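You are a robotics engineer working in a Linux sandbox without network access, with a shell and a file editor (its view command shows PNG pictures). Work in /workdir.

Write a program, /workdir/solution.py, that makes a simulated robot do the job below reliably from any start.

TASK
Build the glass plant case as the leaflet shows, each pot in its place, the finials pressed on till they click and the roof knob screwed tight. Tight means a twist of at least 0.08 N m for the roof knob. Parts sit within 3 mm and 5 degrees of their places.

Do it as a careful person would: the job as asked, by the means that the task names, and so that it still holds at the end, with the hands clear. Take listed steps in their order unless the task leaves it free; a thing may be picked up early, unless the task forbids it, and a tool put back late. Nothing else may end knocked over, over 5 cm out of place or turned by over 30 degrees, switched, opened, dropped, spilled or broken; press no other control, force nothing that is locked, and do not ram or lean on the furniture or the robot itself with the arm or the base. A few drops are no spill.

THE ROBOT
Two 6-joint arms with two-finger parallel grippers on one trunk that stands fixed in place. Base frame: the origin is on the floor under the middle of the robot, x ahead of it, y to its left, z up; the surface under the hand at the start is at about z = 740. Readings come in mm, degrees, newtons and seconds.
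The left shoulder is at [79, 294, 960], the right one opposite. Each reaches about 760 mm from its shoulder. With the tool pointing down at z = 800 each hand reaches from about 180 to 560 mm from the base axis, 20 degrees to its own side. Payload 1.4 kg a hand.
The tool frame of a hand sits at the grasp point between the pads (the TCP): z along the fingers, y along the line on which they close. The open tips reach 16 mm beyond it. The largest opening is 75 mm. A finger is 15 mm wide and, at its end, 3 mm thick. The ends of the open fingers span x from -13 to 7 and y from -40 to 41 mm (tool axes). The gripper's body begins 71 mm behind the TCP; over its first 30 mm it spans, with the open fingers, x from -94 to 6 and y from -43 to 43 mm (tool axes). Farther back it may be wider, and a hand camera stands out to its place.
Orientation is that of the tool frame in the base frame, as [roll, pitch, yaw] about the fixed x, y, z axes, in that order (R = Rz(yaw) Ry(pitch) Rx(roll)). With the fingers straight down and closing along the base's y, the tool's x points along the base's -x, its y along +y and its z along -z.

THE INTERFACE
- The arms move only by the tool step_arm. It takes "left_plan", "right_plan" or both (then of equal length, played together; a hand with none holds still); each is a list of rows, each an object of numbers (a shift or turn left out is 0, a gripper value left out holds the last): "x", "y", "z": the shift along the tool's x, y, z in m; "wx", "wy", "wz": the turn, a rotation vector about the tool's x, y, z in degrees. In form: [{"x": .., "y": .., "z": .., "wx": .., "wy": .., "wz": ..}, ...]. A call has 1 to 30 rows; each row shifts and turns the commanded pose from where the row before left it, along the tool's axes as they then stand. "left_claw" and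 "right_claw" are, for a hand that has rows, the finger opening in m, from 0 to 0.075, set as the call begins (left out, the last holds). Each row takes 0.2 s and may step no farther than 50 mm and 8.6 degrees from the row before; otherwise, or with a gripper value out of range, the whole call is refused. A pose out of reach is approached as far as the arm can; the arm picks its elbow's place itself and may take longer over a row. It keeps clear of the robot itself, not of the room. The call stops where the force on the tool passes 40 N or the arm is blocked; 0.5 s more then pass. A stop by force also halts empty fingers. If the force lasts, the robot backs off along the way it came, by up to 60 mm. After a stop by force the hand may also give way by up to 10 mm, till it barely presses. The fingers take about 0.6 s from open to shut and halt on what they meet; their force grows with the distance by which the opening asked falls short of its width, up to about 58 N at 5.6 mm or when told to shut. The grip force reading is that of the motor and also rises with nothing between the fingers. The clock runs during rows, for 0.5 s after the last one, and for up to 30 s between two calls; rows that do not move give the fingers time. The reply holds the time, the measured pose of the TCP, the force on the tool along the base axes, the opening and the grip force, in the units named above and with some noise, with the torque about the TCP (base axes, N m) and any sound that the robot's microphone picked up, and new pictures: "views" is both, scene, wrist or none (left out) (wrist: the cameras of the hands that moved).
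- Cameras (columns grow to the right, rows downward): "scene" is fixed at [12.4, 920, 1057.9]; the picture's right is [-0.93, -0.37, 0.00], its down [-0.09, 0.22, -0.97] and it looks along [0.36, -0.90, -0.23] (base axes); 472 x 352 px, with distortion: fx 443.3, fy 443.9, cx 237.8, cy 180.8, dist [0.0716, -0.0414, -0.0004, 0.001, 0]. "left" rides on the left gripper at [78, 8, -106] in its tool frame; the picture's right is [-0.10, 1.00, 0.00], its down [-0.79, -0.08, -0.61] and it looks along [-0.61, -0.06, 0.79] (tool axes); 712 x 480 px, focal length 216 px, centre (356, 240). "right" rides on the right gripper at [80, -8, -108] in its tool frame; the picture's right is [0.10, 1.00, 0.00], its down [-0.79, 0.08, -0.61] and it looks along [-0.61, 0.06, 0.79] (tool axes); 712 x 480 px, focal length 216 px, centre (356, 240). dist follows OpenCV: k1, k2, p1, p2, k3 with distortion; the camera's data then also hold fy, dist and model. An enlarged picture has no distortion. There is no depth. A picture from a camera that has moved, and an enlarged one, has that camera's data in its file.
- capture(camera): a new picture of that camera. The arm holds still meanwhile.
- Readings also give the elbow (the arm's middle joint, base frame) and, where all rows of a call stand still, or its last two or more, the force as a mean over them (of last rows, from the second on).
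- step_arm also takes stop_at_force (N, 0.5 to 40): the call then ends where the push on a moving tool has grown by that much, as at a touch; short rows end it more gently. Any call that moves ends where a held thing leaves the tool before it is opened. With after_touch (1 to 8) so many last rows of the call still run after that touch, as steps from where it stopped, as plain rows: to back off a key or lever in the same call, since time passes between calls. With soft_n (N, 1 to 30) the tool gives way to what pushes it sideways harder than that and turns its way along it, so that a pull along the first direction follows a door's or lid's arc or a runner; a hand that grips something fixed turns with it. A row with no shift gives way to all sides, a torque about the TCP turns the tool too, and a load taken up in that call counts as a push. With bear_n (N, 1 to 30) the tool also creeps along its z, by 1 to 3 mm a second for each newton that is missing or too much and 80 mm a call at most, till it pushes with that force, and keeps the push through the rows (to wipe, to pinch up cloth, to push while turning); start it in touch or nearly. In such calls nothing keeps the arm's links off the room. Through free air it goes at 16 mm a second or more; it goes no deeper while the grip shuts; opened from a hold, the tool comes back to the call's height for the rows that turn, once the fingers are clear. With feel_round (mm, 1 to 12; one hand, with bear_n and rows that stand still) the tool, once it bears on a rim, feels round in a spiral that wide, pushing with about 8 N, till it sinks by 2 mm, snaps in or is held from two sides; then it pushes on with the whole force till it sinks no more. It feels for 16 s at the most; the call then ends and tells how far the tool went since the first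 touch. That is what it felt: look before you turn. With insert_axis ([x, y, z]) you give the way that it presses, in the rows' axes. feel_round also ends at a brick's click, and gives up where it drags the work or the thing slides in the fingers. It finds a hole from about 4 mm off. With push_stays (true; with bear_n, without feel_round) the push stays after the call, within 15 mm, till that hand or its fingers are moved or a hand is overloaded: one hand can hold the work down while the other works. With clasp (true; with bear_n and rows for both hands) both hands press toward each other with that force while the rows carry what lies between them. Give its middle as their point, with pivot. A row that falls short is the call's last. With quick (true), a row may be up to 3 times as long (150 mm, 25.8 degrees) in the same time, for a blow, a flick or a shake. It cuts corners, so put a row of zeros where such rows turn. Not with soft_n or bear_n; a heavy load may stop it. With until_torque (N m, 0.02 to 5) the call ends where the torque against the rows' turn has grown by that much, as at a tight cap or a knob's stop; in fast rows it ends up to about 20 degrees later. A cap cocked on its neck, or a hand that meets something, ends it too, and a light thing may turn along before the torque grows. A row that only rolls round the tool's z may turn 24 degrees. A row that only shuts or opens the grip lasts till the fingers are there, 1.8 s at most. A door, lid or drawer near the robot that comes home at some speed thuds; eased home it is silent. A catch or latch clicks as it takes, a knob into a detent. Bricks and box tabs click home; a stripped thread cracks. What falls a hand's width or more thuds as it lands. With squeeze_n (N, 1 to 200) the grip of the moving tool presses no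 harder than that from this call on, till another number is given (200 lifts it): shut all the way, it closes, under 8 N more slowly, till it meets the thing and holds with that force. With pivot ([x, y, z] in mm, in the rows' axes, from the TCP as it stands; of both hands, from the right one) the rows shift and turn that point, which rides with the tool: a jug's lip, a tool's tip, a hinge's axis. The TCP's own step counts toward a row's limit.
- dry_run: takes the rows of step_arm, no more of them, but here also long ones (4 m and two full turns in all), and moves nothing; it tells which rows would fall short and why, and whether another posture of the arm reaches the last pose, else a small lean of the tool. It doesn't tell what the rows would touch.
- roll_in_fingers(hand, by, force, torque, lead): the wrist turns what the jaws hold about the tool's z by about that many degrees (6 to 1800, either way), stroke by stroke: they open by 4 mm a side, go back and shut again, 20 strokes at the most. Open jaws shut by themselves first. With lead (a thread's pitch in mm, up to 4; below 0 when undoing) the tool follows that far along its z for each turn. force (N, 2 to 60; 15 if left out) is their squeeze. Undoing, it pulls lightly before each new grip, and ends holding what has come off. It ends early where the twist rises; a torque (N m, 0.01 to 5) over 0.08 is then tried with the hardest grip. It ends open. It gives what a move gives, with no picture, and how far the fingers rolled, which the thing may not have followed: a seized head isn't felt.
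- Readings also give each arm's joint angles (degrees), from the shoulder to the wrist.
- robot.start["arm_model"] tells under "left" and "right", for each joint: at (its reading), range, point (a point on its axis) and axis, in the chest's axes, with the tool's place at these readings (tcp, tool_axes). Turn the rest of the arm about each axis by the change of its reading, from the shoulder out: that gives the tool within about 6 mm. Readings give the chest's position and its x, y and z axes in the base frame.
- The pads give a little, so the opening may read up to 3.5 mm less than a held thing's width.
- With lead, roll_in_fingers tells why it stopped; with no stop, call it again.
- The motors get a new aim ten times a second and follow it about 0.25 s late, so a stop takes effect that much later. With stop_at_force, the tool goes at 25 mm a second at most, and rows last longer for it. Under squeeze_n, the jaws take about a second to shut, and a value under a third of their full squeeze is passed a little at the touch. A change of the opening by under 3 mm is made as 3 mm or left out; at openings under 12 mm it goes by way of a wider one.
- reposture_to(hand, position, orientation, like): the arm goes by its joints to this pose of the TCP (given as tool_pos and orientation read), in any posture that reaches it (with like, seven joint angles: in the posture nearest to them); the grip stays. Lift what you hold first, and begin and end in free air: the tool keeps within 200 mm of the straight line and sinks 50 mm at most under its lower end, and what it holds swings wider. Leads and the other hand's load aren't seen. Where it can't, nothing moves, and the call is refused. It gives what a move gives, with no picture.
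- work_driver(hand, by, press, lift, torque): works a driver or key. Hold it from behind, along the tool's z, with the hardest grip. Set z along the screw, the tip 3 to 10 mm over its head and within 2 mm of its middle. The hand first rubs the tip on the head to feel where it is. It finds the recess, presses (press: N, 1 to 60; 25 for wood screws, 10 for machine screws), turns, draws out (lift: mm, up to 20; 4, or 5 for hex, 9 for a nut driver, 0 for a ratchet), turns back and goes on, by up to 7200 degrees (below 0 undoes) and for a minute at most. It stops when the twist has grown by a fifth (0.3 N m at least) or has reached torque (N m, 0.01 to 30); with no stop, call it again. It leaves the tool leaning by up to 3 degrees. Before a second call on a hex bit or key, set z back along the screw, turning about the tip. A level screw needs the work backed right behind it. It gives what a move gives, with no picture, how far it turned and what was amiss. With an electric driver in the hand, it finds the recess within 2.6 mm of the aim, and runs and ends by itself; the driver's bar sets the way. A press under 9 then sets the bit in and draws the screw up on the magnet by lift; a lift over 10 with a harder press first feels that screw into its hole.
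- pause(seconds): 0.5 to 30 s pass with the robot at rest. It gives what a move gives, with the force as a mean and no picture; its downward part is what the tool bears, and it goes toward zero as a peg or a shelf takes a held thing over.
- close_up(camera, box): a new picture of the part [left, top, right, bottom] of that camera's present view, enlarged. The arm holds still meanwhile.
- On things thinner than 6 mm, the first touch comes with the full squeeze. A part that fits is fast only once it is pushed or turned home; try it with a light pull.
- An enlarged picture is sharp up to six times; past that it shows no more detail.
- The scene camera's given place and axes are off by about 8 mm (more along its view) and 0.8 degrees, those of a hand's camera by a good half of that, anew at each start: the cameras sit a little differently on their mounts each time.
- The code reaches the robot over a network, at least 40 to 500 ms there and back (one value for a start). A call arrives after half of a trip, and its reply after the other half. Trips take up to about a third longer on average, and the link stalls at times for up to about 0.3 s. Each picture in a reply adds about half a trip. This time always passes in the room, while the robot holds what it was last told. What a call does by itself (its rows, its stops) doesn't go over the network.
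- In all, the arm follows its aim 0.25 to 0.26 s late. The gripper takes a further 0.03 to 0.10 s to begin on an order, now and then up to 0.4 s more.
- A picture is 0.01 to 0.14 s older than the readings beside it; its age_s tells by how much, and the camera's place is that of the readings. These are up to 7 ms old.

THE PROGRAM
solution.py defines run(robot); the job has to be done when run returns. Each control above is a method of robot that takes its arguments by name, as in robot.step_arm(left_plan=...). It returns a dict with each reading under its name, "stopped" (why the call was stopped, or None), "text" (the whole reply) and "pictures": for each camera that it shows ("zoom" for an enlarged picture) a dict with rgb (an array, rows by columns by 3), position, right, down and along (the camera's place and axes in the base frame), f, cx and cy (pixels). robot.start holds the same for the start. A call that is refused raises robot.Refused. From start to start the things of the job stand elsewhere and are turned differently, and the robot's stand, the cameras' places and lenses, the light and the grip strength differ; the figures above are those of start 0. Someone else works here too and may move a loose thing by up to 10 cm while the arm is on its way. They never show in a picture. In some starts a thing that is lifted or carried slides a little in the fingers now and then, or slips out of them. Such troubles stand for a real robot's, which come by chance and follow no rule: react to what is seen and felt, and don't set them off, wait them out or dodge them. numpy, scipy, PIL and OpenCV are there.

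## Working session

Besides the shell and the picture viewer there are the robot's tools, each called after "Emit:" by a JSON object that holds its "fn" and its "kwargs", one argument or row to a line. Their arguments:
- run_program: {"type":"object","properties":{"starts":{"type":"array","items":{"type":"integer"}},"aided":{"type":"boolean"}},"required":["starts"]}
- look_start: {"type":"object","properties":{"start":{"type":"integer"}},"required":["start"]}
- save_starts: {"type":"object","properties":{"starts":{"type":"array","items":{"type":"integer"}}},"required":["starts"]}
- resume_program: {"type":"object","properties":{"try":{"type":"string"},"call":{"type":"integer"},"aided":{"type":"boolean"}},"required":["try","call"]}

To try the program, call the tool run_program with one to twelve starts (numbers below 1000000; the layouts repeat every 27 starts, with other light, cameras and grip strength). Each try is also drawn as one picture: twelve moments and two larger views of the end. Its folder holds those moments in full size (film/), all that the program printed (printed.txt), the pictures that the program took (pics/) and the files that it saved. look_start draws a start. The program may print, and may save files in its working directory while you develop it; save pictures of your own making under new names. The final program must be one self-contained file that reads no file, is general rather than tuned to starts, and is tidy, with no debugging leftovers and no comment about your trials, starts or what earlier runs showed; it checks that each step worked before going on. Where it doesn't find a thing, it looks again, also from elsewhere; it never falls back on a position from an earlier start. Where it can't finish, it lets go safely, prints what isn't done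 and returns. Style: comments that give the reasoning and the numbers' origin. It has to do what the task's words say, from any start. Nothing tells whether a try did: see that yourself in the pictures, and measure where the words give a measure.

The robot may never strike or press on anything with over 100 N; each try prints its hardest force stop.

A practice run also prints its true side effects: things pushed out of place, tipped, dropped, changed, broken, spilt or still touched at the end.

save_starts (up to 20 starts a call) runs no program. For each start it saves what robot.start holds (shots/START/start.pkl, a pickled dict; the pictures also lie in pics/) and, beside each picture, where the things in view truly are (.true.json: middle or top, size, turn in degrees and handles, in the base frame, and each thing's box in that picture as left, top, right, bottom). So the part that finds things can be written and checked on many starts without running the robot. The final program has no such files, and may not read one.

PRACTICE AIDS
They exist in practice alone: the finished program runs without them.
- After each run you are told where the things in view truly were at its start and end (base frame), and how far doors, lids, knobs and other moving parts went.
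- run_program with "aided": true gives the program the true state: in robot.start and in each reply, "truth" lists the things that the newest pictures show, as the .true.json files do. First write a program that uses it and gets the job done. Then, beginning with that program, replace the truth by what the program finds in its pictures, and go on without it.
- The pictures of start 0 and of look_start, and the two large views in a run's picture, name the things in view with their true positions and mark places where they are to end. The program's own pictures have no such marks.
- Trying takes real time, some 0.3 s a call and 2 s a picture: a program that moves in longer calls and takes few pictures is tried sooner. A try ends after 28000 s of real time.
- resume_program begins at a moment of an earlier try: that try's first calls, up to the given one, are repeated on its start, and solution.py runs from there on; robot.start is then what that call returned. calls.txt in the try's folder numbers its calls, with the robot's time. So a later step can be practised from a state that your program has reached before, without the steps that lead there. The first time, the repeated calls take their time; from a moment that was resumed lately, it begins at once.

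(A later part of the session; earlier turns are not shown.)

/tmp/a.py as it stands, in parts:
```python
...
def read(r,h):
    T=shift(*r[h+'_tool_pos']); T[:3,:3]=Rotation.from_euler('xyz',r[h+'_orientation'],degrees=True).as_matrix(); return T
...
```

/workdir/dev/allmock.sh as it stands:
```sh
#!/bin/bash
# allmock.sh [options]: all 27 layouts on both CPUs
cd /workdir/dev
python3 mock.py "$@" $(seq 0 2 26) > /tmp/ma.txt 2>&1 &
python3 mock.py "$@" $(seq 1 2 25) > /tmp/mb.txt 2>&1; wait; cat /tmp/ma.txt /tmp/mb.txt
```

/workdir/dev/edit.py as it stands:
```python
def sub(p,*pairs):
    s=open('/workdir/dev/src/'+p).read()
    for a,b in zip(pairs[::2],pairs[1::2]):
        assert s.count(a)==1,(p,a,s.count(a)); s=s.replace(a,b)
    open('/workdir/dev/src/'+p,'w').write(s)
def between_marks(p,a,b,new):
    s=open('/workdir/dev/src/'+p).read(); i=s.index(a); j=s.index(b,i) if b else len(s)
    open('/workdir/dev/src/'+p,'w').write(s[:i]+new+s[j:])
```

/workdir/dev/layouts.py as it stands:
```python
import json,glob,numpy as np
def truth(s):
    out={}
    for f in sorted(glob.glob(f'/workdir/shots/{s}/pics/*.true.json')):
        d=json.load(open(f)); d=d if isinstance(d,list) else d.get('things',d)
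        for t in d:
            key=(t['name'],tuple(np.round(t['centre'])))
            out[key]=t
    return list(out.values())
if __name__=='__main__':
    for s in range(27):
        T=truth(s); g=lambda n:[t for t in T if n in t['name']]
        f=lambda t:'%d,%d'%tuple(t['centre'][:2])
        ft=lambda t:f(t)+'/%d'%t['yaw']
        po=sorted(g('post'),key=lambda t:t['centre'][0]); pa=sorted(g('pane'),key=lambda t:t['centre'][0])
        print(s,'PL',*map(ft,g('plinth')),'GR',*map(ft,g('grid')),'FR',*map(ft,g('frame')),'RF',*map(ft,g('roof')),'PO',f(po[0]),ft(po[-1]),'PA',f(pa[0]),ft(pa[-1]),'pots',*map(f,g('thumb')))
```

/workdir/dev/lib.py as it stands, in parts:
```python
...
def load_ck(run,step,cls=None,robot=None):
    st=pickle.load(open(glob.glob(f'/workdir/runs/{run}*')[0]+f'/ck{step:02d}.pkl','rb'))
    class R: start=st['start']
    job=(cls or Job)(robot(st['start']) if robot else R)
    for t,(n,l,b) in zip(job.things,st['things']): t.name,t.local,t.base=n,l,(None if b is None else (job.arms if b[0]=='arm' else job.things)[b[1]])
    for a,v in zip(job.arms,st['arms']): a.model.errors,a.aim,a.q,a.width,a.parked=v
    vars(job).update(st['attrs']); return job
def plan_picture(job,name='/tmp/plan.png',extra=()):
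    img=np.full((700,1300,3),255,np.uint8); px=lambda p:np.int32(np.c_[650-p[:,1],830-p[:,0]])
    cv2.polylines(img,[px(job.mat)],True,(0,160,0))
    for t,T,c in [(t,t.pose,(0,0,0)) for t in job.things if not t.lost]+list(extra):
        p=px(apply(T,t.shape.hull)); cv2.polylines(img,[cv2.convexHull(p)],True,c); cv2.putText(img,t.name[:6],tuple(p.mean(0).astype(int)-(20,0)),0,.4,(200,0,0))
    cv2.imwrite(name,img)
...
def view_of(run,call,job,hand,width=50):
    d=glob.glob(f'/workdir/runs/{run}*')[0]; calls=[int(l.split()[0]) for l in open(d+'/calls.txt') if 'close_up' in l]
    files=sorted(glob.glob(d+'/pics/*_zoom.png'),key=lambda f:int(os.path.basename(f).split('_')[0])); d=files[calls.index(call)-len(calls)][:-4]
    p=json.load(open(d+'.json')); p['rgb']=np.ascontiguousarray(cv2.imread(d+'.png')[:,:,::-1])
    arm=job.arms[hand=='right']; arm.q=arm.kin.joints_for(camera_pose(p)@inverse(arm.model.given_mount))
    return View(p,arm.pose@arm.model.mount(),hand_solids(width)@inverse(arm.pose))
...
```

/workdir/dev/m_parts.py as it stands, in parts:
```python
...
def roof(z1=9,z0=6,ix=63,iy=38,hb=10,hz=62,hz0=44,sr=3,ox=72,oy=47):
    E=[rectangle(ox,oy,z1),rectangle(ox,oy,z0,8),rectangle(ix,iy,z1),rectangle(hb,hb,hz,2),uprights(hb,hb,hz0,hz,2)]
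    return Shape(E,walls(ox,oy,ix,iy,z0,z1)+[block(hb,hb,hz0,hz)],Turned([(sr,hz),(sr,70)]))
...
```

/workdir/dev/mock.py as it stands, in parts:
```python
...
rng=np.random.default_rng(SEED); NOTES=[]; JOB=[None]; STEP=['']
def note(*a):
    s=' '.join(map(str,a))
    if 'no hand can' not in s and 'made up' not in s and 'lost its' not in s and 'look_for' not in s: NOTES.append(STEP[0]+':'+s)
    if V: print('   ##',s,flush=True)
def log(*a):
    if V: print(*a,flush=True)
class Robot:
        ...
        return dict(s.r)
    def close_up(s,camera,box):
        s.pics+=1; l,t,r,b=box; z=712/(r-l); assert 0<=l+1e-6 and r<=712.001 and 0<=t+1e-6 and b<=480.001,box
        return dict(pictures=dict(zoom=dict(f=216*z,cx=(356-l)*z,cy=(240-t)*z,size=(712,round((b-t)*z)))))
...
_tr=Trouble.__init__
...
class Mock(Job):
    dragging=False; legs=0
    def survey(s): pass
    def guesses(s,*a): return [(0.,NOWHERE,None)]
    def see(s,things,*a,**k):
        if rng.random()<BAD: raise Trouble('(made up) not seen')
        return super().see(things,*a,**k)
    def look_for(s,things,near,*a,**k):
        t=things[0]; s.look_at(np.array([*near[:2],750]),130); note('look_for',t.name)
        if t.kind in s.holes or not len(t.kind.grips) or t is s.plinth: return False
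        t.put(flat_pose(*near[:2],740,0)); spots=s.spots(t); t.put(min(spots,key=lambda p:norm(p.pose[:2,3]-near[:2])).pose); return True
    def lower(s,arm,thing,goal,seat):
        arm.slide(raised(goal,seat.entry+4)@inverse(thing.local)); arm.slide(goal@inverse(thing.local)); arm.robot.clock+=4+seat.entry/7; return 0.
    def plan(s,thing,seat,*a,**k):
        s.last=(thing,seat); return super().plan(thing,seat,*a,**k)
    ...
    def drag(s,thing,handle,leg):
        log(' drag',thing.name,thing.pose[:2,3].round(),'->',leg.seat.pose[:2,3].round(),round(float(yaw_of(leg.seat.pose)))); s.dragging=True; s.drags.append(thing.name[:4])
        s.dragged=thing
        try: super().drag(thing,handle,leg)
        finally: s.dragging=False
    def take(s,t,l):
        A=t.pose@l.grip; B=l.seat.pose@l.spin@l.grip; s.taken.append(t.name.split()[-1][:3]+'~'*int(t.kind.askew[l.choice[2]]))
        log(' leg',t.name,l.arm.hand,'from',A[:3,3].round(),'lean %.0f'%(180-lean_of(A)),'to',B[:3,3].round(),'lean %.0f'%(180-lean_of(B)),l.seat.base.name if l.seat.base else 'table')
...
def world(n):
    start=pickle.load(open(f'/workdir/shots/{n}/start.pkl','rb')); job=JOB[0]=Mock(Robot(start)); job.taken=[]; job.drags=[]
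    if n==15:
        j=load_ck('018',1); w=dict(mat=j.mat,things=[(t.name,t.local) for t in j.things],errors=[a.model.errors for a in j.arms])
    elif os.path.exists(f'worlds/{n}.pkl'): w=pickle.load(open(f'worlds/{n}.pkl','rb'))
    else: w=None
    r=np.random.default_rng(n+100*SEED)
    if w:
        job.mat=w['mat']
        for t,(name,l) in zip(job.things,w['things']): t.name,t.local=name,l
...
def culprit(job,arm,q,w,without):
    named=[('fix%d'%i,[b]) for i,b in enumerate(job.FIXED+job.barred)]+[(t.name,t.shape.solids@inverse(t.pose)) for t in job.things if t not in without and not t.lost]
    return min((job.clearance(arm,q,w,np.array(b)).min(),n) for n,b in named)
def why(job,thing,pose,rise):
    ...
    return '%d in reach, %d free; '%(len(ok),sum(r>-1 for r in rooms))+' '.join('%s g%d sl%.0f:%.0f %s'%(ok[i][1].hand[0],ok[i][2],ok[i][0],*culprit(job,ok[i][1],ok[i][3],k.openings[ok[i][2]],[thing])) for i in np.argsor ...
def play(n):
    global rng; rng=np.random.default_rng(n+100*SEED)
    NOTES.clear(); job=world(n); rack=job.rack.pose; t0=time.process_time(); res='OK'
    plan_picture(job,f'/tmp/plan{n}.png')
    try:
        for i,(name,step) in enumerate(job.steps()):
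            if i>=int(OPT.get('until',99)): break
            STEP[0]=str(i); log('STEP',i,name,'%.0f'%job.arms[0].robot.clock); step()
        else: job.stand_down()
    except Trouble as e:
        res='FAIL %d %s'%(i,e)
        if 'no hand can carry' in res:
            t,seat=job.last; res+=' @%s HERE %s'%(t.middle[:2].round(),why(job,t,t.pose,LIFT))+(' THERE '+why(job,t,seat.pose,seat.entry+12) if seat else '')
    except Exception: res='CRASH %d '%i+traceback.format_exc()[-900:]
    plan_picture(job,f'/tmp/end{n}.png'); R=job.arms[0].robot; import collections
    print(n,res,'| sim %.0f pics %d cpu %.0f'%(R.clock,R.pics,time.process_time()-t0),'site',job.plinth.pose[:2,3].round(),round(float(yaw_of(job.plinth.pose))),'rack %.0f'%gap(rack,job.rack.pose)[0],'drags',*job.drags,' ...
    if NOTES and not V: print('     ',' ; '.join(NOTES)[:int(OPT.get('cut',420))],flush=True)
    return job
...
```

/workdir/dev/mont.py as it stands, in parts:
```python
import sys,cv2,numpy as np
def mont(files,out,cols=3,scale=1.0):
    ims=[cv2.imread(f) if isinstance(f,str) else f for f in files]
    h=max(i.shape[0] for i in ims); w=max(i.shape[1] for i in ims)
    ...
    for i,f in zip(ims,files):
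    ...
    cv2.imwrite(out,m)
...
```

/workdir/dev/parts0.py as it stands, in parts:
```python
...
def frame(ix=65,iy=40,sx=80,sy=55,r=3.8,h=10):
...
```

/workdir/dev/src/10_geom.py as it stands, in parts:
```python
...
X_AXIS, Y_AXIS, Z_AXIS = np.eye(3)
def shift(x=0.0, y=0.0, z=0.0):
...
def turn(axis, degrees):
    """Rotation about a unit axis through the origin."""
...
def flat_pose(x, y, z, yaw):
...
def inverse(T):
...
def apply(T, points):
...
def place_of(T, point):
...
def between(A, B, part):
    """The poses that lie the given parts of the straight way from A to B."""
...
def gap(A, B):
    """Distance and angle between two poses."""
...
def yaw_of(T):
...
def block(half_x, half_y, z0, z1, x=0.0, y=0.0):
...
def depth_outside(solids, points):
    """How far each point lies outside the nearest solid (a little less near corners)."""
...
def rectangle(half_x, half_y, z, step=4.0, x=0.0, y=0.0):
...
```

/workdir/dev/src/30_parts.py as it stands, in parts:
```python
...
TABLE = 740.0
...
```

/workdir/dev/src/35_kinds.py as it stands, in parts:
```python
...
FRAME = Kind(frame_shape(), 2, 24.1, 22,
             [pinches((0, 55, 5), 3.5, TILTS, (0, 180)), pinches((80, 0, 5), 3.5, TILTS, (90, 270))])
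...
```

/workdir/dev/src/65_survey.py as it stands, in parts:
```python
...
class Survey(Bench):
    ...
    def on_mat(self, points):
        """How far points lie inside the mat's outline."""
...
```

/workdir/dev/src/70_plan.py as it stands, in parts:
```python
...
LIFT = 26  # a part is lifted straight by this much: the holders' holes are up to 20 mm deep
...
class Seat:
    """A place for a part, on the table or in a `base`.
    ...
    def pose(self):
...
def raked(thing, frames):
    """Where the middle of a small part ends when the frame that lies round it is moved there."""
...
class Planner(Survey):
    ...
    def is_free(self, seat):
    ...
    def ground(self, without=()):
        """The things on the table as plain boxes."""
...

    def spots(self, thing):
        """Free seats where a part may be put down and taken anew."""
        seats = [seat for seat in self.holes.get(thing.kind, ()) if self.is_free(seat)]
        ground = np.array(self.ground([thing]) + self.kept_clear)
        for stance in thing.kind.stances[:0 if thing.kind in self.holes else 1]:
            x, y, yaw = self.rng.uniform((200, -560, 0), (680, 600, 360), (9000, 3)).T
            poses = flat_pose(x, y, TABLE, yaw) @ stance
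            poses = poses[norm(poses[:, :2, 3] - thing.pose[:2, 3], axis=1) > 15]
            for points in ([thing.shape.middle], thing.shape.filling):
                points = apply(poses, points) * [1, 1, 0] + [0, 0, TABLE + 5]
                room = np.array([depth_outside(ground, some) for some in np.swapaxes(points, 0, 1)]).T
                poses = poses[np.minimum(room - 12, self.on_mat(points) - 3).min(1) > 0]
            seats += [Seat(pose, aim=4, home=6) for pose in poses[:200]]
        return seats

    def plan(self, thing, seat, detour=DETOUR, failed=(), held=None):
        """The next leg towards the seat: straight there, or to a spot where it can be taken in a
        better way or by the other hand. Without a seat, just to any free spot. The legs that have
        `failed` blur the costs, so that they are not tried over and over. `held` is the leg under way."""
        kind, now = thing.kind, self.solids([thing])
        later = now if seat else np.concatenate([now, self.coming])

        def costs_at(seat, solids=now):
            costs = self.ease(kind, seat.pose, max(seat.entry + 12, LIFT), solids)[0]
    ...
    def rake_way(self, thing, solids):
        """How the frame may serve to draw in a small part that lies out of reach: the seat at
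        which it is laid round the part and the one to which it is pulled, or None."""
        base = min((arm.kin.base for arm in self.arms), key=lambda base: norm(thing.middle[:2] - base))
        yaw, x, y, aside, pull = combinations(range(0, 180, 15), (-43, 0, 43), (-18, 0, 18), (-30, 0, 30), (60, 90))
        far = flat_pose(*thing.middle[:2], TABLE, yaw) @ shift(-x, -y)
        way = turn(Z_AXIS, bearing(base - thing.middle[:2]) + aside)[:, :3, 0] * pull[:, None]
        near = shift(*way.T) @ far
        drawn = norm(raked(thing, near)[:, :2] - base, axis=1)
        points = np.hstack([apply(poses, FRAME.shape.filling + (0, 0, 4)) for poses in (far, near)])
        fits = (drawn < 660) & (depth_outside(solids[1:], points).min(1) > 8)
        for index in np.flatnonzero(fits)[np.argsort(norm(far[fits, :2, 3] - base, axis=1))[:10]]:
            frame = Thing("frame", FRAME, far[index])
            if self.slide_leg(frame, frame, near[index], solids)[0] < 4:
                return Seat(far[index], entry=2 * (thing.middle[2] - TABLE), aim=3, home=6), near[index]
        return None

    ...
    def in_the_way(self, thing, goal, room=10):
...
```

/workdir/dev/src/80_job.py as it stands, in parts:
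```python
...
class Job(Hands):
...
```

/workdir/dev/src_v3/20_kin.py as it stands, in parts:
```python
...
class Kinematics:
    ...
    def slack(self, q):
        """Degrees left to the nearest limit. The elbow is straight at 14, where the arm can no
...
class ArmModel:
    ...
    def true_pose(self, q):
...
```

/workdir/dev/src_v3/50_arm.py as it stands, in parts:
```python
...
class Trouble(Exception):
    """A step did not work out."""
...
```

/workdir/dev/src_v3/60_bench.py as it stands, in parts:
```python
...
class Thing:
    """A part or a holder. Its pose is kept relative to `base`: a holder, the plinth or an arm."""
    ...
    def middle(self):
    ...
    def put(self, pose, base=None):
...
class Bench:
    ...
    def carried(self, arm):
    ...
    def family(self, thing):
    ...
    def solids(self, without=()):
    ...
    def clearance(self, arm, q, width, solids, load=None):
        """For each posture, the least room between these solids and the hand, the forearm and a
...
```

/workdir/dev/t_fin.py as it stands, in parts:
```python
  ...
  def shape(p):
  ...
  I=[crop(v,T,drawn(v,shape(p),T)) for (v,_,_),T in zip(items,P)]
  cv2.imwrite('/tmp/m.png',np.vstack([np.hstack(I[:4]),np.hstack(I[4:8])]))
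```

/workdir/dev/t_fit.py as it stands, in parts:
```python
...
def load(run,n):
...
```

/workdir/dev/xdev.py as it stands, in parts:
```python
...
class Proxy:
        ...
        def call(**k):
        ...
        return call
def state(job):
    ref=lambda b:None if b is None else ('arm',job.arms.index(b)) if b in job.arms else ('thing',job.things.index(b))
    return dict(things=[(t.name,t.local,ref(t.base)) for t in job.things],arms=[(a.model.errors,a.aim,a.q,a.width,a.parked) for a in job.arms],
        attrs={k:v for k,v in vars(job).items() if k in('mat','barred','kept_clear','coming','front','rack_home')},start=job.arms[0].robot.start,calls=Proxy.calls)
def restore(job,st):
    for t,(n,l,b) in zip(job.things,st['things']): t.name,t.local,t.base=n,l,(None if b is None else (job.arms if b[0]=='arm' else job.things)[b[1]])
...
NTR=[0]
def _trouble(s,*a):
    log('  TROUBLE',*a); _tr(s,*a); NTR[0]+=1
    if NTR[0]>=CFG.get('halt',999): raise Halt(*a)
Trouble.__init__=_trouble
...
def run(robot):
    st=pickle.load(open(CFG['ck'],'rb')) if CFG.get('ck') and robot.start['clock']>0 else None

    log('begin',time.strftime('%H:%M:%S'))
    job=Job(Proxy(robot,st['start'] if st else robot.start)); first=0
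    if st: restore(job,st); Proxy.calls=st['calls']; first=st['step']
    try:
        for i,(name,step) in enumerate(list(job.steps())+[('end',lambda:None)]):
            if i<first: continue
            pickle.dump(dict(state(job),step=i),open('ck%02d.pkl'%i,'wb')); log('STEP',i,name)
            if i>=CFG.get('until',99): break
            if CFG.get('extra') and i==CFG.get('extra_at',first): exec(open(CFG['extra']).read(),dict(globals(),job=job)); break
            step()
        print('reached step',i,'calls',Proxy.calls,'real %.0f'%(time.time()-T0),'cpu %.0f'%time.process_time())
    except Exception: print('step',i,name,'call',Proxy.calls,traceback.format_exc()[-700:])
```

View /workdir/runs/033_start4/film.png

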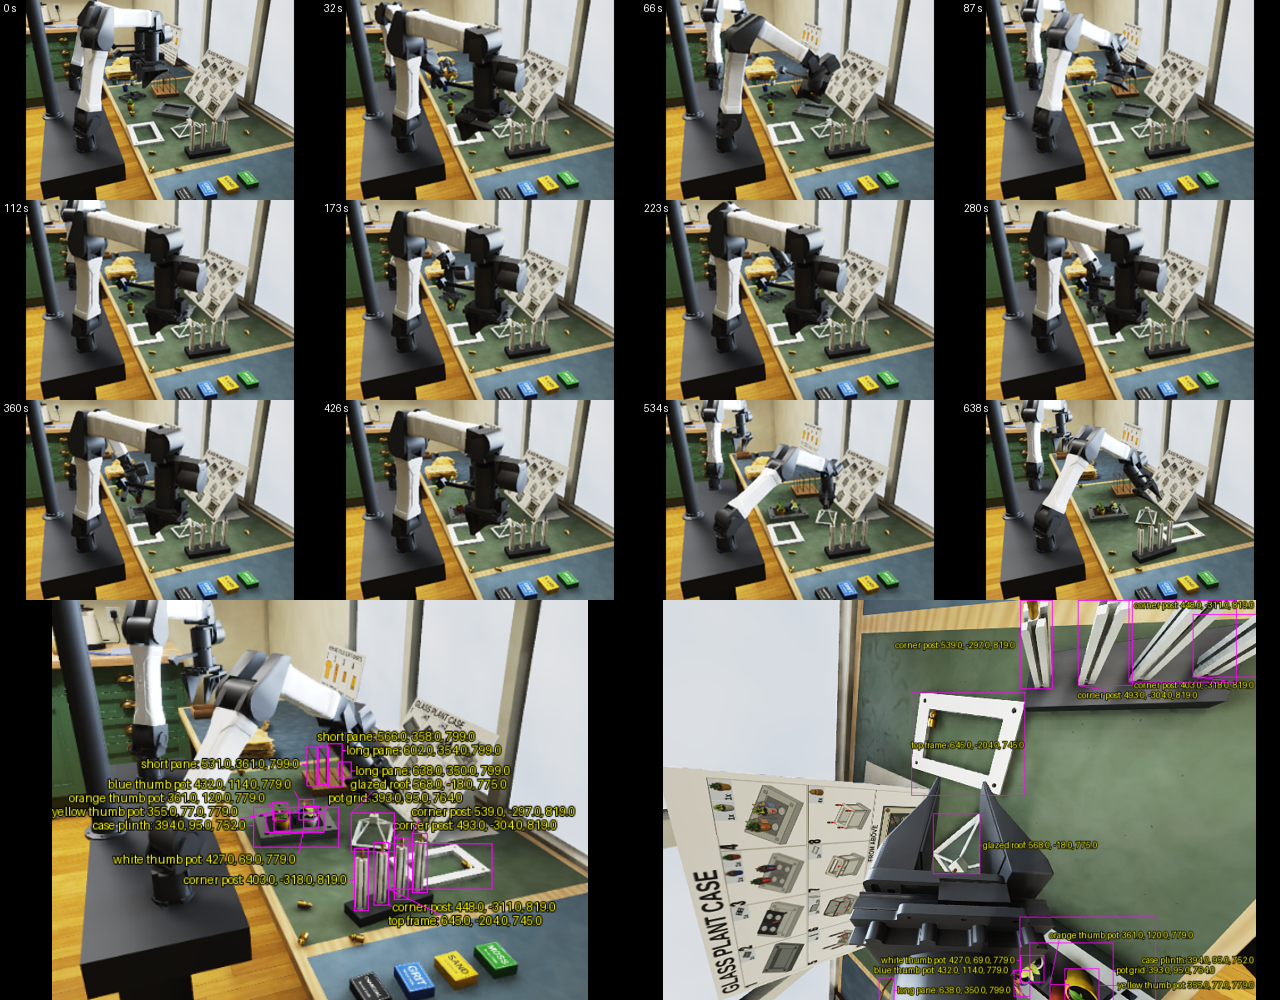

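```bash
cd /workdir/dev && cat > calls.py <<'E'
"""calls.py RUN cols scale call... : montage of the pictures of these calls (a-b = all in range)"""
import sys,glob,os,cv2,numpy as np
d=glob.glob(f'/workdir/runs/{sys.argv[1]}*')[0]; calls=[int(l.split()[0]) for l in open(d+'/calls.txt') if 'close_up' in l]
files=sorted(glob.glob(d+'/pics/*_zoom.png'),key=lambda f:int(os.path.basename(f).split('_')[0])); cols,sc=int(sys.argv[2]),float(sys.argv[3]); I=[]
for a in sys.argv[4:]:
    lo,hi=map(int,(a+'-'+a).split('-')[:2])
    for c in calls:
        if lo<=c<=hi:
            im=cv2.resize(cv2.imread(files[calls.index(c)-len(calls)]),(int(712*sc),int(480*sc)),interpolation=cv2.INTER_AREA); cv2.putText(im,str(c),(3,14),0,.5,(0,255,255)); I.append(im)
I+=[I[0]*0]*(-len(I)%cols); cv2.imwrite('/tmp/m.png',np.vstack([np.hstack(I[i:i+cols]) for i in range(0,len(I),cols)]))
E
python3 calls.py 033 4 0.48 268-325; grep -A3 '^\[2[79][0-9].*fit#\|^\[3[012].*fit#' ../runs/033*/trace.txt | grep fit# | cut -c1-120 | tail -12; cut -c1-250 /tmp/bad1.txt
```

```text
[272 525s]    fit#52 frame sh 0.22 n 78 su 1.8 d [ 0.05  0.29 -0.17 -0.41 -0.48 -0.61] sd [0.53 0.22 0.17 0.2  0.09 0.18
[272 525s]    fit#53 frame sh 0.37 n 125 su 2.1 d [ 9.61 -2.52 -1.18  0.08 -1.    3.69] sd [0.49 0.11 0.21 0.19 0.1  0.1
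[272 525s]    fit#54 frame sh 0.39 n 106 su 2.8 d [18.9  17.3  26.77  1.85 -1.12 -7.58] sd [0.6  0.4  0.16 0.14 0.09 0.4
[294 558s]    fit#57 frame sh 0.88 n 315 su 1.0 d [-1.68  0.29  0.67  0.16  0.21  0.01] sd [0.15 0.07 0.08 0.07 0.05 0.0
[300 571s]    fit#58 frame(held) sh 0.86 n 236 su 0.5 d [ 0.48  0.05 -0.19 -0.02  0.14 -0.04] sd [0.2  0.13 0.08 0.07 0.
[302 574s]    fit#59 frame(held) sh 0.83 n 230 su 0.1 d [ 0.07  0.01 -0.03 -0.   -0.01 -0.05] sd [0.21 0.13 0.08 0.07 0.
[302 574s]    fit#60 frame(held) sh 0.84 n 232 su 0.1 d [ 0.06  0.01 -0.04 -0.01 -0.01 -0.06] sd [0.22 0.13 0.08 0.08 0.
[302 574s]    fit#61 frame(held) sh 0.84 n 232 su 0.0 d [ 0.08  0.01 -0.05 -0.02 -0.01 -0.06] sd [0.21 0.13 0.08 0.08 0.
[304 578s]    fit#62 frame(held) sh 0.84 n 234 su 0.1 d [ 0.04  0.02  0.08  0.03 -0.05  0.04] sd [0.21 0.13 0.08 0.07 0.
[313 592s]    fit#63 frame sh 0.93 n 308 su 3.0 d [ 5.57  0.69  2.49 -0.3  -0.25 -0.09] sd [0.15 0.08 0.08 0.07 0.05 0.0
0 OK | sim 1210 pics 149 cpu 49 site [340.  36.] -1 rack 0 drags plin | fin8 gri1 pot4 pos4 pan6 fra1 roo2 kno1
1 OK | sim 1167 pics 144 cpu 40 site [360.  84.] 95 rack 0 drags plin pane pane | kno2 pot5 fin5 gri1 pos6 pan4 fra1 roo2
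2 OK | sim 1194 pics 145 cpu 39 site [441. 203.] 90 rack 0 drags pane pane | gri1 pot4 kno3 pos6 pan5 fra1 fin7 roo2
3 OK | sim 1042 pics 131 cpu 28 site [329.  -7.] 88 rack 0 drags | gri1 pot5 pos4 pan4 fra1 fin8 roo1 kno1
4 OK | sim 1221 pics 140 cpu 52 site [360. 108.] 177 rack 0 drags plin fram pane pane | kno2 pot5 gri1 roo2 fra2 pos4 pan5 fin6
5 OK | sim 1266 pics 166 cpu 49 site [360. 132.] 89 rack 0 drags plin pane pane | fra2 pot8 gri1 pos5 kno2 pan7 fin5 roo1
6 OK | sim 1181 pics 136 cpu 56 site [400.  36.] -161 rack 0 drags plin plin | fra2 pot5 gri1 pos4 pan4 fin8 roo1 kno1
7 OK | sim 1241 pics 163 cpu 57 site [380.  36.] -170 rack 0 drags plin plin pane pane | kno2 gri1 pot7 pos4 pan5 fra1 fin10 roo1
8 OK | sim 1042 pics 125 cpu 34 site [340. -36.] 4 rack 0 drags plin | gri2 pot4 pos4 pan4 fra1 fin6 roo1 kno1
9 OK | sim 1203 pics 149 cpu 39 site [380.  12.] 90 rack 0 drags plin pane pane | pot7 gri2 pos5 pan4 fra1 fin5 roo2 kno1
10 OK | sim 1124 pics 135 cpu 40 site [347.  96.] 173 rack 0 drags | gri1 pot4 pos4 pan5 fra1 fin8 roo1 kno1
11 OK | sim 1131 pics 133 cpu 38 site [296.  67.] 119 rack 0 drags | pot5 gri1 pos6 pan5 fra1 fin5 roo1 kno1
12 OK | sim 1272 pics 174 cpu 42 site [420.  84.] 109 rack 0 drags plin pane pane pane | gri1 pot5 kno2 pos4 pan4 fra2 fin8 roo2
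13 OK | sim 1233 pics 152 cpu 41 site [380.  60.] 10 rack 0 drags plin pane pane | kno2 pot6 gri1 pos6 pan4 fra1 fin7 roo1
      1:room left -7 yellow pot [322. 125. 766.]
14 OK | sim 1200 pics 150 cpu 40 site [380.  84.] 96 rack 0 drags plin pane pane | gri1 pot5 fin7 pos4 pan5 fra1 roo2 kno1
15 OK | sim 1170 pics 150 cpu 31 site [ 418. -110.] 84 rack 0 drags pane pane pane pane | gri1 pot6 pos4 pan4 fra1 fin7 fin~1 roo1 kno1
16 OK | sim 1115 pics 137 cpu 35 site [365. -16.] -89 rack 0 drags pane pane | gri1 pot5 kno3 pos4 pan4 fra1 fin8 roo1
```

View /tmp/m.png

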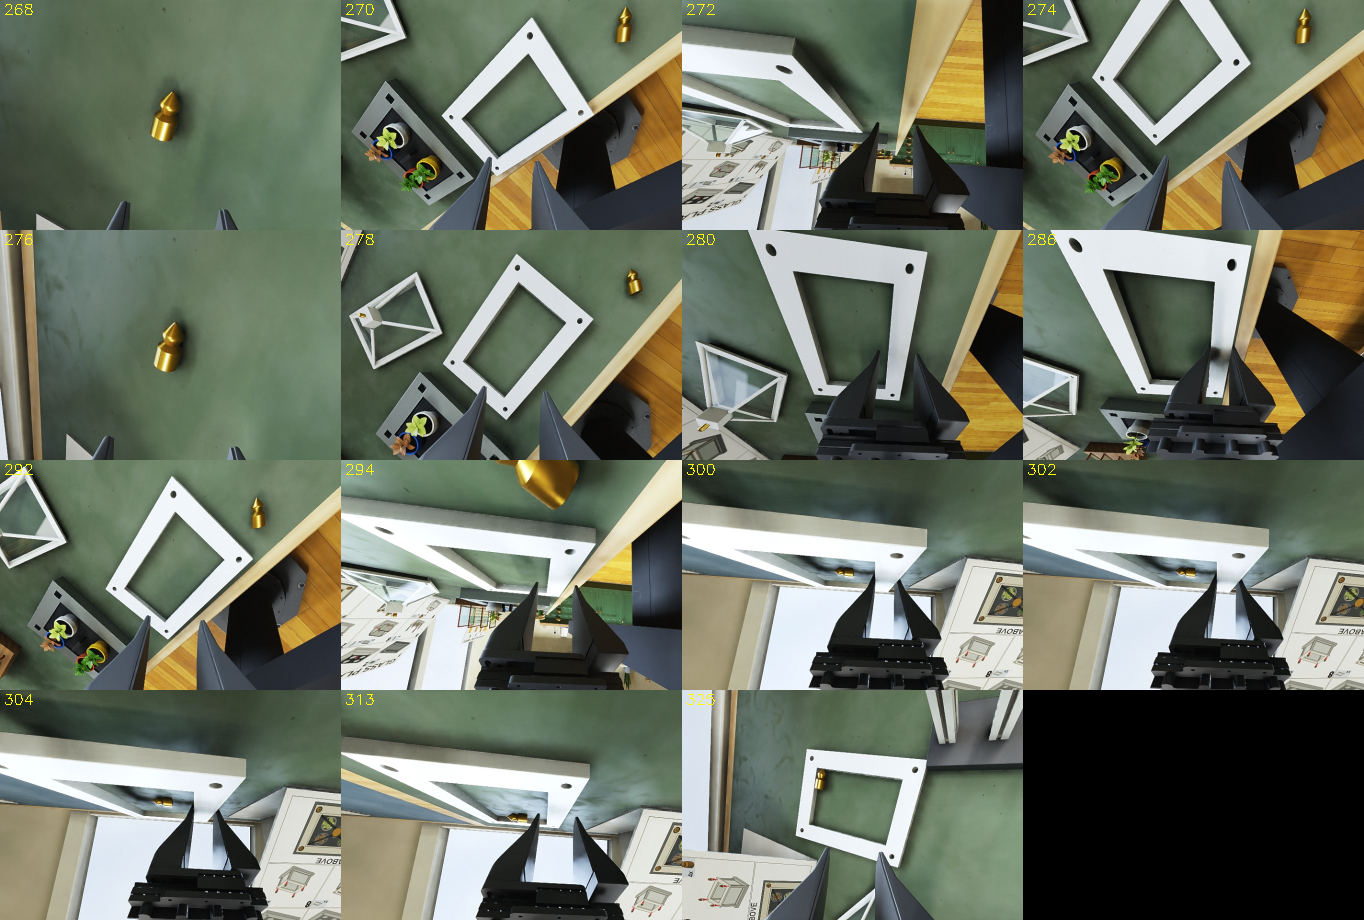

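```bash
cd /workdir/dev && cat > t_rake.py <<'E'
from mock import why,culprit
from lib import *
import importlib,lib
job=load_ck('033',7); job.roof.put(flat_pose(566,-14,740,59)); fin=max(job.finials,key=lambda f:f.middle[0]); print(fin.middle)
fin.put(shift(*((762,-228,747.3)-fin.middle))@fin.pose)
far,near=job.rake_way(fin,job.solids([fin,job.frame])); print(far.pose[:3,3],yaw_of(far.pose),near[:3,3])
ex=[(job.frame,far.pose,(0,0,255)),(job.frame,near,(255,0,255))]
job.frame.put(flat_pose(642,-200.5,740,2)); fin.put(shift(*raked(fin,job.frame.pose)-fin.middle)@fin.pose); print(fin.middle)
print(why(job,job.frame,job.frame.pose,LIFT)); job.kept_clear=job.kept_clear+[block(235,110,0,50,-105)@shift(-762,228,-TABLE)]; print(len(job.spots(job.frame)))
plan_picture(job,'/tmp/m.png',ex)
E
python3 t_rake.py
```

```text
[ 760.21 -241.09  747.3 ]
[ 719. -228.  740.] 0.0 [ 636.87 -191.2   740.  ]
[ 700.07 -230.16  747.3 ]
12 in reach, 3 free; r g5 sl53:5 fix0 r g4 sl21:5 fix0 r g15 sl16:5 fix0
0
```

View /tmp/m.png

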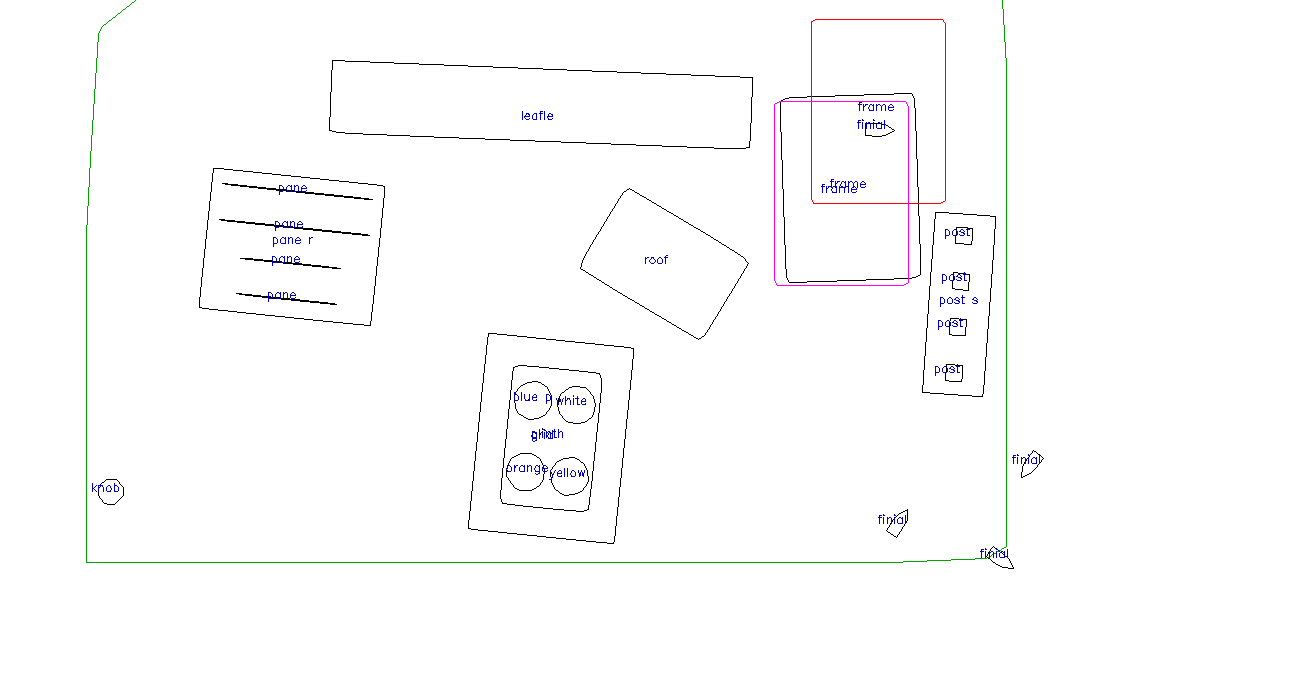

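```bash
cd /workdir/dev && python3 - <<'E'
from edit import *
sub('70_plan.py','''        points = np.hstack([apply(poses, FRAME.shape.filling + (0, 0, 4)) for poses in (far, near)])
        fits = (drawn < 660) & (depth_outside(solids[1:], points).min(1) > 8)
''','''        fits = drawn < 660
        for part in np.linspace(0, 1.2, 7):
            points = apply(shift(*part * way[fits].T) @ far[fits], rectangle(92, 67, 5, 8)[:, :3])
            fits[fits] = depth_outside(solids[1:], points).min(1, initial=99) > 12
''')
between_marks('70_plan.py','    def spots','    def plan','''    def spots(self, thing):
        """Free seats where a part may be put down and taken anew. Room that is kept clear is only
        used if there is no other."""
        if thing.kind in self.holes:
            return [seat for seat in self.holes[thing.kind] if self.is_free(seat)]
        x, y, yaw = self.rng.uniform((200, -560, 0), (680, 600, 360), (16000, 3)).T
        yaw[::2] = 90 * np.round(yaw[::2] / 90)  # a large part fits best along the table's edge
        poses = flat_pose(x, y, TABLE, yaw) @ thing.kind.stances[0]
        poses = poses[norm(poses[:, :2, 3] - thing.pose[:2, 3], axis=1) > 15]
        for avoided, room in ((self.ground([thing]), 12), (self.kept_clear, 12), (self.kept_clear, 12)):
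            free = poses
            for point in (thing.shape.middle, *self.rng.permutation(thing.shape.filling)):
                points = place_of(free, point) * [1, 1, 0] + [0, 0, TABLE + 5]
                free = free[(depth_outside(np.array(avoided), points) > room) & (self.on_mat(points) > 3)]
            poses = free if len(free) > 2 or avoided is not self.kept_clear else poses
        return [Seat(pose, aim=4, home=6) for pose in poses[:200]]

''')
sub('70_plan.py',"for avoided, room in ((self.ground([thing]), 12), (self.kept_clear, 12), (self.kept_clear, 12)):","for avoided in (self.ground([thing]), self.kept_clear):","points) > room) &","points) > 12) &")
s=open('mock.py').read()
s=s.replace("""        if rng.random()<BAD: raise Trouble('(made up) not seen')
""","""        if rng.random()<BAD: raise Trouble('(made up) not seen')
        t=things[0].base if things[0].base in(s.stand,s.rack) else things[0]
        if not t.base and t is not s.plinth and rng.random()<BAD and t not in s.moved:
            for _ in range(30):
                a=rng.uniform(0,6.3); d=rng.uniform(30,100); c=shift(*t.middle); T=shift(d*np.cos(a),d*np.sin(a))@c@turn(Z_AXIS,rng.uniform(-15,15))@inverse(c)@t.pose
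                m=place_of(T,t.shape.middle); far=lambda m:min(norm(m[:2]-a.kin.base) for a in s.arms)
                if not s.in_the_way(Thing('',t.kind,T),T,8)[1:] and set(s.in_the_way(Thing('',t.kind,T),T,8))<={t} and s.on_mat(apply(T,t.shape.filling)).min()>-10 and far(m)<max(far(t.middle),600) and s.clearance(s.leg.arm if s.leg else s.arms[0],(s.leg.arm if s.leg else s.arms[0]).q,50,np.concatenate([o.shape.solids@inverse(T@inverse(t.pose)@o.pose) for o in s.family(t)])).min()>10:
                    s.moved[t]=T; log('  MOVED',t.name,t.middle.round(),m.round()); raise Trouble('(made up) moved')
""").replace("    def survey(s): pass\n","""    def survey(s): pass
    def judge(s,t,guess,views,spun):
        if s.moved.get(t) is not None: guess=s.moved[t]; s.moved[t]=None; return .9,guess,None
        m,T,c=super().judge(t,guess,views,spun)
        return m,(T if not BAD or t.base else shift(*rng.normal(0,1.2,2))@T),c
""").replace("job.taken=[]; job.drags=[]","job.taken=[]; job.drags=[]; job.moved={}").replace("""        s.dragged=thing
""","""        s.dragged=thing
        for o in s.in_the_way(thing,leg.seat.pose,2):
            if not(thing is s.frame and o.kind.shape.radius<45): note('drag hits',o.name)
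        if BAD: d=gap(thing.pose,leg.seat.pose)[0]; leg.seat=Seat(between(thing.pose,leg.seat.pose,max(1-rng.uniform(0,20 if thing is s.plinth else 13)/d,0))@turn(Z_AXIS,rng.normal(0,2)))
""")
s=s.replace("""                m=place_of""","""                m=place_of""").replace("if not s.in_the_way(Thing('',t.kind,T),T,8)[1:] and set(","if set(")
open('mock.py','w').write(s)
s=open('xdev.py').read()
s=s.replace("""    log('  TROUBLE',*a); _tr(s,*a); NTR[0]+=1
""","""    log('  TROUBLE',*a); _tr(s,*a); NTR[0]+='no hand can' not in a[0]
    pickle.dump(state(JOB[0]),open('tr%04d.pkl'%Proxy.calls,'wb'))
""").replace("NTR=[0]","NTR=[0]; JOB=[None]").replace("    job=Job(Proxy(","    job=JOB[0]=Job(Proxy(")
open('xdev.py','w').write(s)
s=open('lib.py').read()
s=s.replace("f'/ck{step:02d}.pkl'","(f'/ck{step:02d}.pkl' if step<40 else f'/tr{step:04d}.pkl')")
open('lib.py','w').write(s)
E
python3 t_rake.py; tail -n 12 /tmp/bad1.txt | cut -c1-250; python3 mock.py until=8 bad=0.05 4
```

```text
[ 760.21 -241.09  747.3 ]
10 OK | sim 1124 pics 135 cpu 40 site [347.  96.] 173 rack 0 drags | gri1 pot4 pos4 pan5 fra1 fin8 roo1 kno1
11 OK | sim 1131 pics 133 cpu 38 site [296.  67.] 119 rack 0 drags | pot5 gri1 pos6 pan5 fra1 fin5 roo1 kno1
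12 OK | sim 1272 pics 174 cpu 42 site [420.  84.] 109 rack 0 drags plin pane pane pane | gri1 pot5 kno2 pos4 pan4 fra2 fin8 roo2
13 OK | sim 1233 pics 152 cpu 41 site [380.  60.] 10 rack 0 drags plin pane pane | kno2 pot6 gri1 pos6 pan4 fra1 fin7 roo1
      1:room left -7 yellow pot [322. 125. 766.]
14 OK | sim 1200 pics 150 cpu 40 site [380.  84.] 96 rack 0 drags plin pane pane | gri1 pot5 fin7 pos4 pan5 fra1 roo2 kno1
15 OK | sim 1170 pics 150 cpu 31 site [ 418. -110.] 84 rack 0 drags pane pane pane pane | gri1 pot6 pos4 pan4 fra1 fin7 fin~1 roo1 kno1
16 OK | sim 1115 pics 137 cpu 35 site [365. -16.] -89 rack 0 drags pane pane | gri1 pot5 kno3 pos4 pan4 fra1 fin8 roo1
17 OK | sim 1240 pics 156 cpu 43 site [360.  42.] -101 rack 0 drags | gri1 pot7 kno2 pos7 pan5 fra2 fin7 roo1
18 FAIL 22 no free way for the right arm | sim 977 pics 143 cpu 43 site [380.  84.] -1 rack 0 drags plin | pot7 gri1 pos5 pan4 fra1 fin9 roo1
      22:TROUBLE no free way for the right arm ; 22:TROUBLE no free way for the right arm ; 22:TROUBLE no free way for the right arm ; 22:TROUBLE no free way for the right arm ; 22:TROUBLE no free way for the right arm
19 OK | sim 1217 pics 150 cpu 39 site [320.  60.] 81 rack 0 drags plin pane pane | gri1 pot4 pos6 pan4 fra1 fin8 roo1 kno2
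4 OK | sim 213 pics 37 cpu 32 site [374. 107.] 173 rack 0 drags plin | kno1 pot5 gri1Traceback (most recent call last):
  File "/workdir/dev/t_rake.py", line 6, in <module>
    far,near=job.rake_way(fin,job.solids([fin,job.frame])); print(far.pose[:3,3],yaw_of(far.pose),near[:3,3])
    ^^^^^^^^
TypeError: cannot unpack non-iterable NoneType object
```

```bash
cd /workdir/dev && pkill -f mock.py; python3 - <<'E'
from edit import *
sub('70_plan.py',"(-43, 0, 43), (-18, 0, 18), (-30, 0, 30), (60, 90))","(-43, 0, 43), (-21, 0, 21), range(-30, 31, 15), (60, 90))",".min(1, initial=99) > 12",".min(1, initial=99) > 9")
s=open('mock.py').read()
s=s.replace("""        if 'no hand can carry' in res:""","""        if 'no free way' in res:
            arm,goal,w=job.lastgo; held=job.carried(arm); load=apply(held.local,held.shape.hull) if held else None
            res+=' | holds %s at %s -> %s slack %.0f rooms %s %s %s'%(held and held.name,arm.pose[:3,3].round(),arm.model.true_pose(goal)[:3,3].round(),arm.kin.slack(goal),job.clearance(arm,[arm.q,goal],w,job.solids([held]),load).round(),culprit(job,arm,arm.q,w,[held]),culprit(job,arm,goal,w,[held]))
        if 'no hand can carry' in res:""").replace("    def survey(s): pass\n","""    def survey(s): pass
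    def route(s,*a): s.lastgo=a; return super().route(*a)
""")
s=s.replace("    plan_picture(job,f'/tmp/end{n}.png');","    if res!='OK': pickle.dump(state(job),open(f'/tmp/fail{n}.pkl','wb'))\n    plan_picture(job,f'/tmp/end{n}.png');")
s=s.replace("def play(n):","""def state(job):
    ref=lambda b:None if b is None else ('arm',job.arms.index(b)) if b in job.arms else ('thing',job.things.index(b))
    return dict(things=[(t.name,t.local,ref(t.base)) for t in job.things],arms=[(a.model.errors,a.aim,a.q,a.width,a.parked) for a in job.arms],
        attrs={k:v for k,v in vars(job).items() if k in('mat','barred','kept_clear','coming','front','rack_home')},start=job.arms[0].robot.start,go=(job.arms.index(job.lastgo[0]),*job.lastgo[1:]))
def play(n):""")
open('mock.py','w').write(s)
s=open('lib.py').read()
s=s.replace("    st=pickle.load(open(glob.glob","    st=pickle.load(open(f'/tmp/fail{step}.pkl' if run=='mock' else glob.glob").replace("vars(job).update(st['attrs']); return job","vars(job).update(st['attrs']); job.st=st; return job")
open('lib.py','w').write(s)
E
python3 t_rake.py; timeout 570 ./allmock.sh bad=0.04 cut=200 | cut -c1-330
```

```text
[ 760.21 -241.09  747.3 ]
[ 719. -207.  740.] 0.0 [ 630.14 -192.71  740.  ]
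[ 700.07 -230.16  747.3 ]
12 in reach, 3 free; r g5 sl53:5 fix0 r g4 sl21:5 fix0 r g15 sl16:5 fix0
200
```

```bash
sleep 100; cat /tmp/ma.txt /tmp/mb.txt | cut -c1-330; pgrep -f mock.py
```

```text
0 OK | sim 1166 pics 140 cpu 45 site [355.  39.] 1 rack 2 drags plin | fin10 gri1 pot4 pos5 pan4 fra2 roo1 kno1
2 OK | sim 1138 pics 136 cpu 46 site [347. 111.] 90 rack 6 drags plin pane pane | fra2 pot6 gri1 pos4 pan4 fin5 roo1 kno1
      1:drag hits frame
4 OK | sim 1327 pics 161 cpu 52 site [374. 106.] 173 rack 14 drags plin fram pane pane pane | kno2 pot5 gri1 roo3 fra3 fin8 pos4 pan4
6 OK | sim 1264 pics 157 cpu 48 site [414.  36.] -165 rack 4 drags plin | fra2 pot6 gri2 pos4 pan4 fin7 roo3 kno1
8 OK | sim 1076 pics 140 cpu 36 site [344. -36.] 7 rack 4 drags plin | gri2 pot4 pos4 pan6 fra1 fin7 roo1 kno1
10 OK | sim 1094 pics 126 cpu 35 site [346.  97.] 173 rack 3 drags | gri1 pot4 pos5 pan4 fra1 fin7 roo1 kno1
12 OK | sim 1286 pics 166 cpu 43 site [423.  89.] 112 rack 88 drags plin pane pane | gri2 pot5 kno2 pos5 pan5 fra1 fin8 roo2
14 OK | sim 1239 pics 145 cpu 39 site [394.  84.] 88 rack 10 drags plin pane pane | gri1 pot4 pos6 pan7 fra1 fin6 roo1 kno1
16 OK | sim 1127 pics 135 cpu 31 site [364. -18.] -89 rack 7 drags pane pane | gri1 pot4 kno2 pos4 pan4 fra2 fin7 roo1
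18 OK | sim 1171 pics 144 cpu 41 site [397.  85.] 0 rack 1 drags plin | pot5 gri1 pos4 pan5 fra1 fin8 roo2 kno1
20 OK | sim 1075 pics 133 cpu 39 site [341. -42.] -180 rack 4 drags plin | kno2 gri1 pot4 pos4 pan4 fra1 fin~2 fin5 roo3
22 OK | sim 1180 pics 137 cpu 40 site [380. 136.] -93 rack 3 drags | gri1 pot4 kno2 pos4 pan6 fra1 fin8 roo1
24 OK | sim 1194 pics 147 cpu 46 site [347.  38.] -79 rack 2 drags plin | gri1 pot5 pos5 pan4 fra1 fin9 roo1 kno2
1 OK | sim 1207 pics 154 cpu 37 site [366.  82.] 92 rack 2 drags plin pane pane | kno3 pot8 fin6 gri1 pos4 pan4 fra1 roo1
3 OK | sim 1045 pics 135 cpu 35 site [324.  -5.] 88 rack 2 drags | gri1 pot5 pos4 pan4 fra2 fin8 roo1 kno1
5 OK | sim 1240 pics 164 cpu 48 site [371. 133.] 89 rack 2 drags plin pane pane | fra2 pot6 gri1 pos4 kno2 pan4 fin6 roo2
7 OK | sim 1189 pics 153 cpu 42 site [382.  38.] -171 rack 5 drags plin pane pane pane pane | kno2 gri1 pot5 pos4 pan4 fra1 fin7 roo1
9 OK | sim 1194 pics 142 cpu 41 site [383.  11.] 90 rack 11 drags plin pane pane | pot8 gri1 pos4 pan4 fra1 fin5 roo2 kno1
11 OK | sim 1107 pics 137 cpu 46 site [294.  69.] 119 rack 2 drags | pot6 gri1 pos4 pan4 fra1 fin6 roo1 kno1
13 OK | sim 1222 pics 158 cpu 49 site [386.  61.] 10 rack 4 drags plin pane pane | kno4 pot5 gri1 pos4 pan4 fra1 fin7 roo2
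      1:room left -11 yellow pot [324. 121. 766.] ; 1:room left -6 yellow pot [295. 532. 778.]
15 OK | sim 1169 pics 148 cpu 29 site [ 418. -108.] 84 rack 11 drags pane pane pane pane pane | gri1 pot6 pos5 pan4 fra1 fin5 fin~1 roo1 kno1
17 OK | sim 1109 pics 139 cpu 34 site [358.  44.] -101 rack 59 drags | gri1 pot5 kno2 pos4 pan6 fra1 fin7 roo1
19 OK | sim 1161 pics 147 cpu 47 site [324.  58.] 79 rack 5 drags plin pane pane | gri1 pot4 pos5 pan4 fra1 fin8 roo1 kno1
21 OK | sim 1398 pics 177 cpu 45 site [424.  67.] -160 rack 6 drags plin pane pane pane | gri1 pot8 pos6 pan8 fra1 fin6 fin~1 roo1 kno1
23 OK | sim 1084 pics 130 cpu 36 site [379. -10.] 82 rack 83 drags plin | gri1 pot4 pos4 pan6 fra1 fin7 roo1 kno1
25 OK | sim 1129 pics 149 cpu 38 site [388. 149.] -90 rack 3 drags | gri2 pot4 pos4 pan4 fra2 fin8 roo2 kno1
```

```bash
cd /workdir/dev && python3 mock.py v until=2 bad=0.04 13 | cut -c1-200;  python3 mock.py v until=2 bad=0.04 2 | cut -c1-200
```

```text
STEP 0 finding the parts 0
STEP 1 bringing the plinth within reach 0
 leg knob left from [324. 121. 766.] lean 0 to [296. 532. 766.] lean 0 table
   ## room left -11 yellow pot [324. 121. 766.]
   ## room left -6 yellow pot [295. 532. 778.]
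  SLIP
   ## TROUBLE the left hand lost its load
   ## look_for knob
 leg knob left from [290. 502. 767.] lean 15 to [372. 506. 767.] lean 15 table
 leg yellow pot left from [305. 118. 782.] lean 0 to [400. 414. 782.] lean 0 table
 drag plinth [454. 113.] -> [380.  60.] 10
13 OK | sim 97 pics 13 cpu 16 site [384.  62.] 10 rack 0 drags plin | kno2 pot1
STEP 0 finding the parts 0
STEP 1 bringing the plinth within reach 0
 leg frame left from [373. -59. 758.] lean 15 to [349. -64. 758.] lean 15 table
 leg yellow pot left from [300. 150. 782.] lean 0 to [294. 304. 782.] lean 0 table
 drag plinth [441. 202.] -> [340. 108.] 90
   ## drag hits frame
2 OK | sim 74 pics 9 cpu 20 site [346. 112.] 90 rack 0 drags plin | fra1 pot1
```

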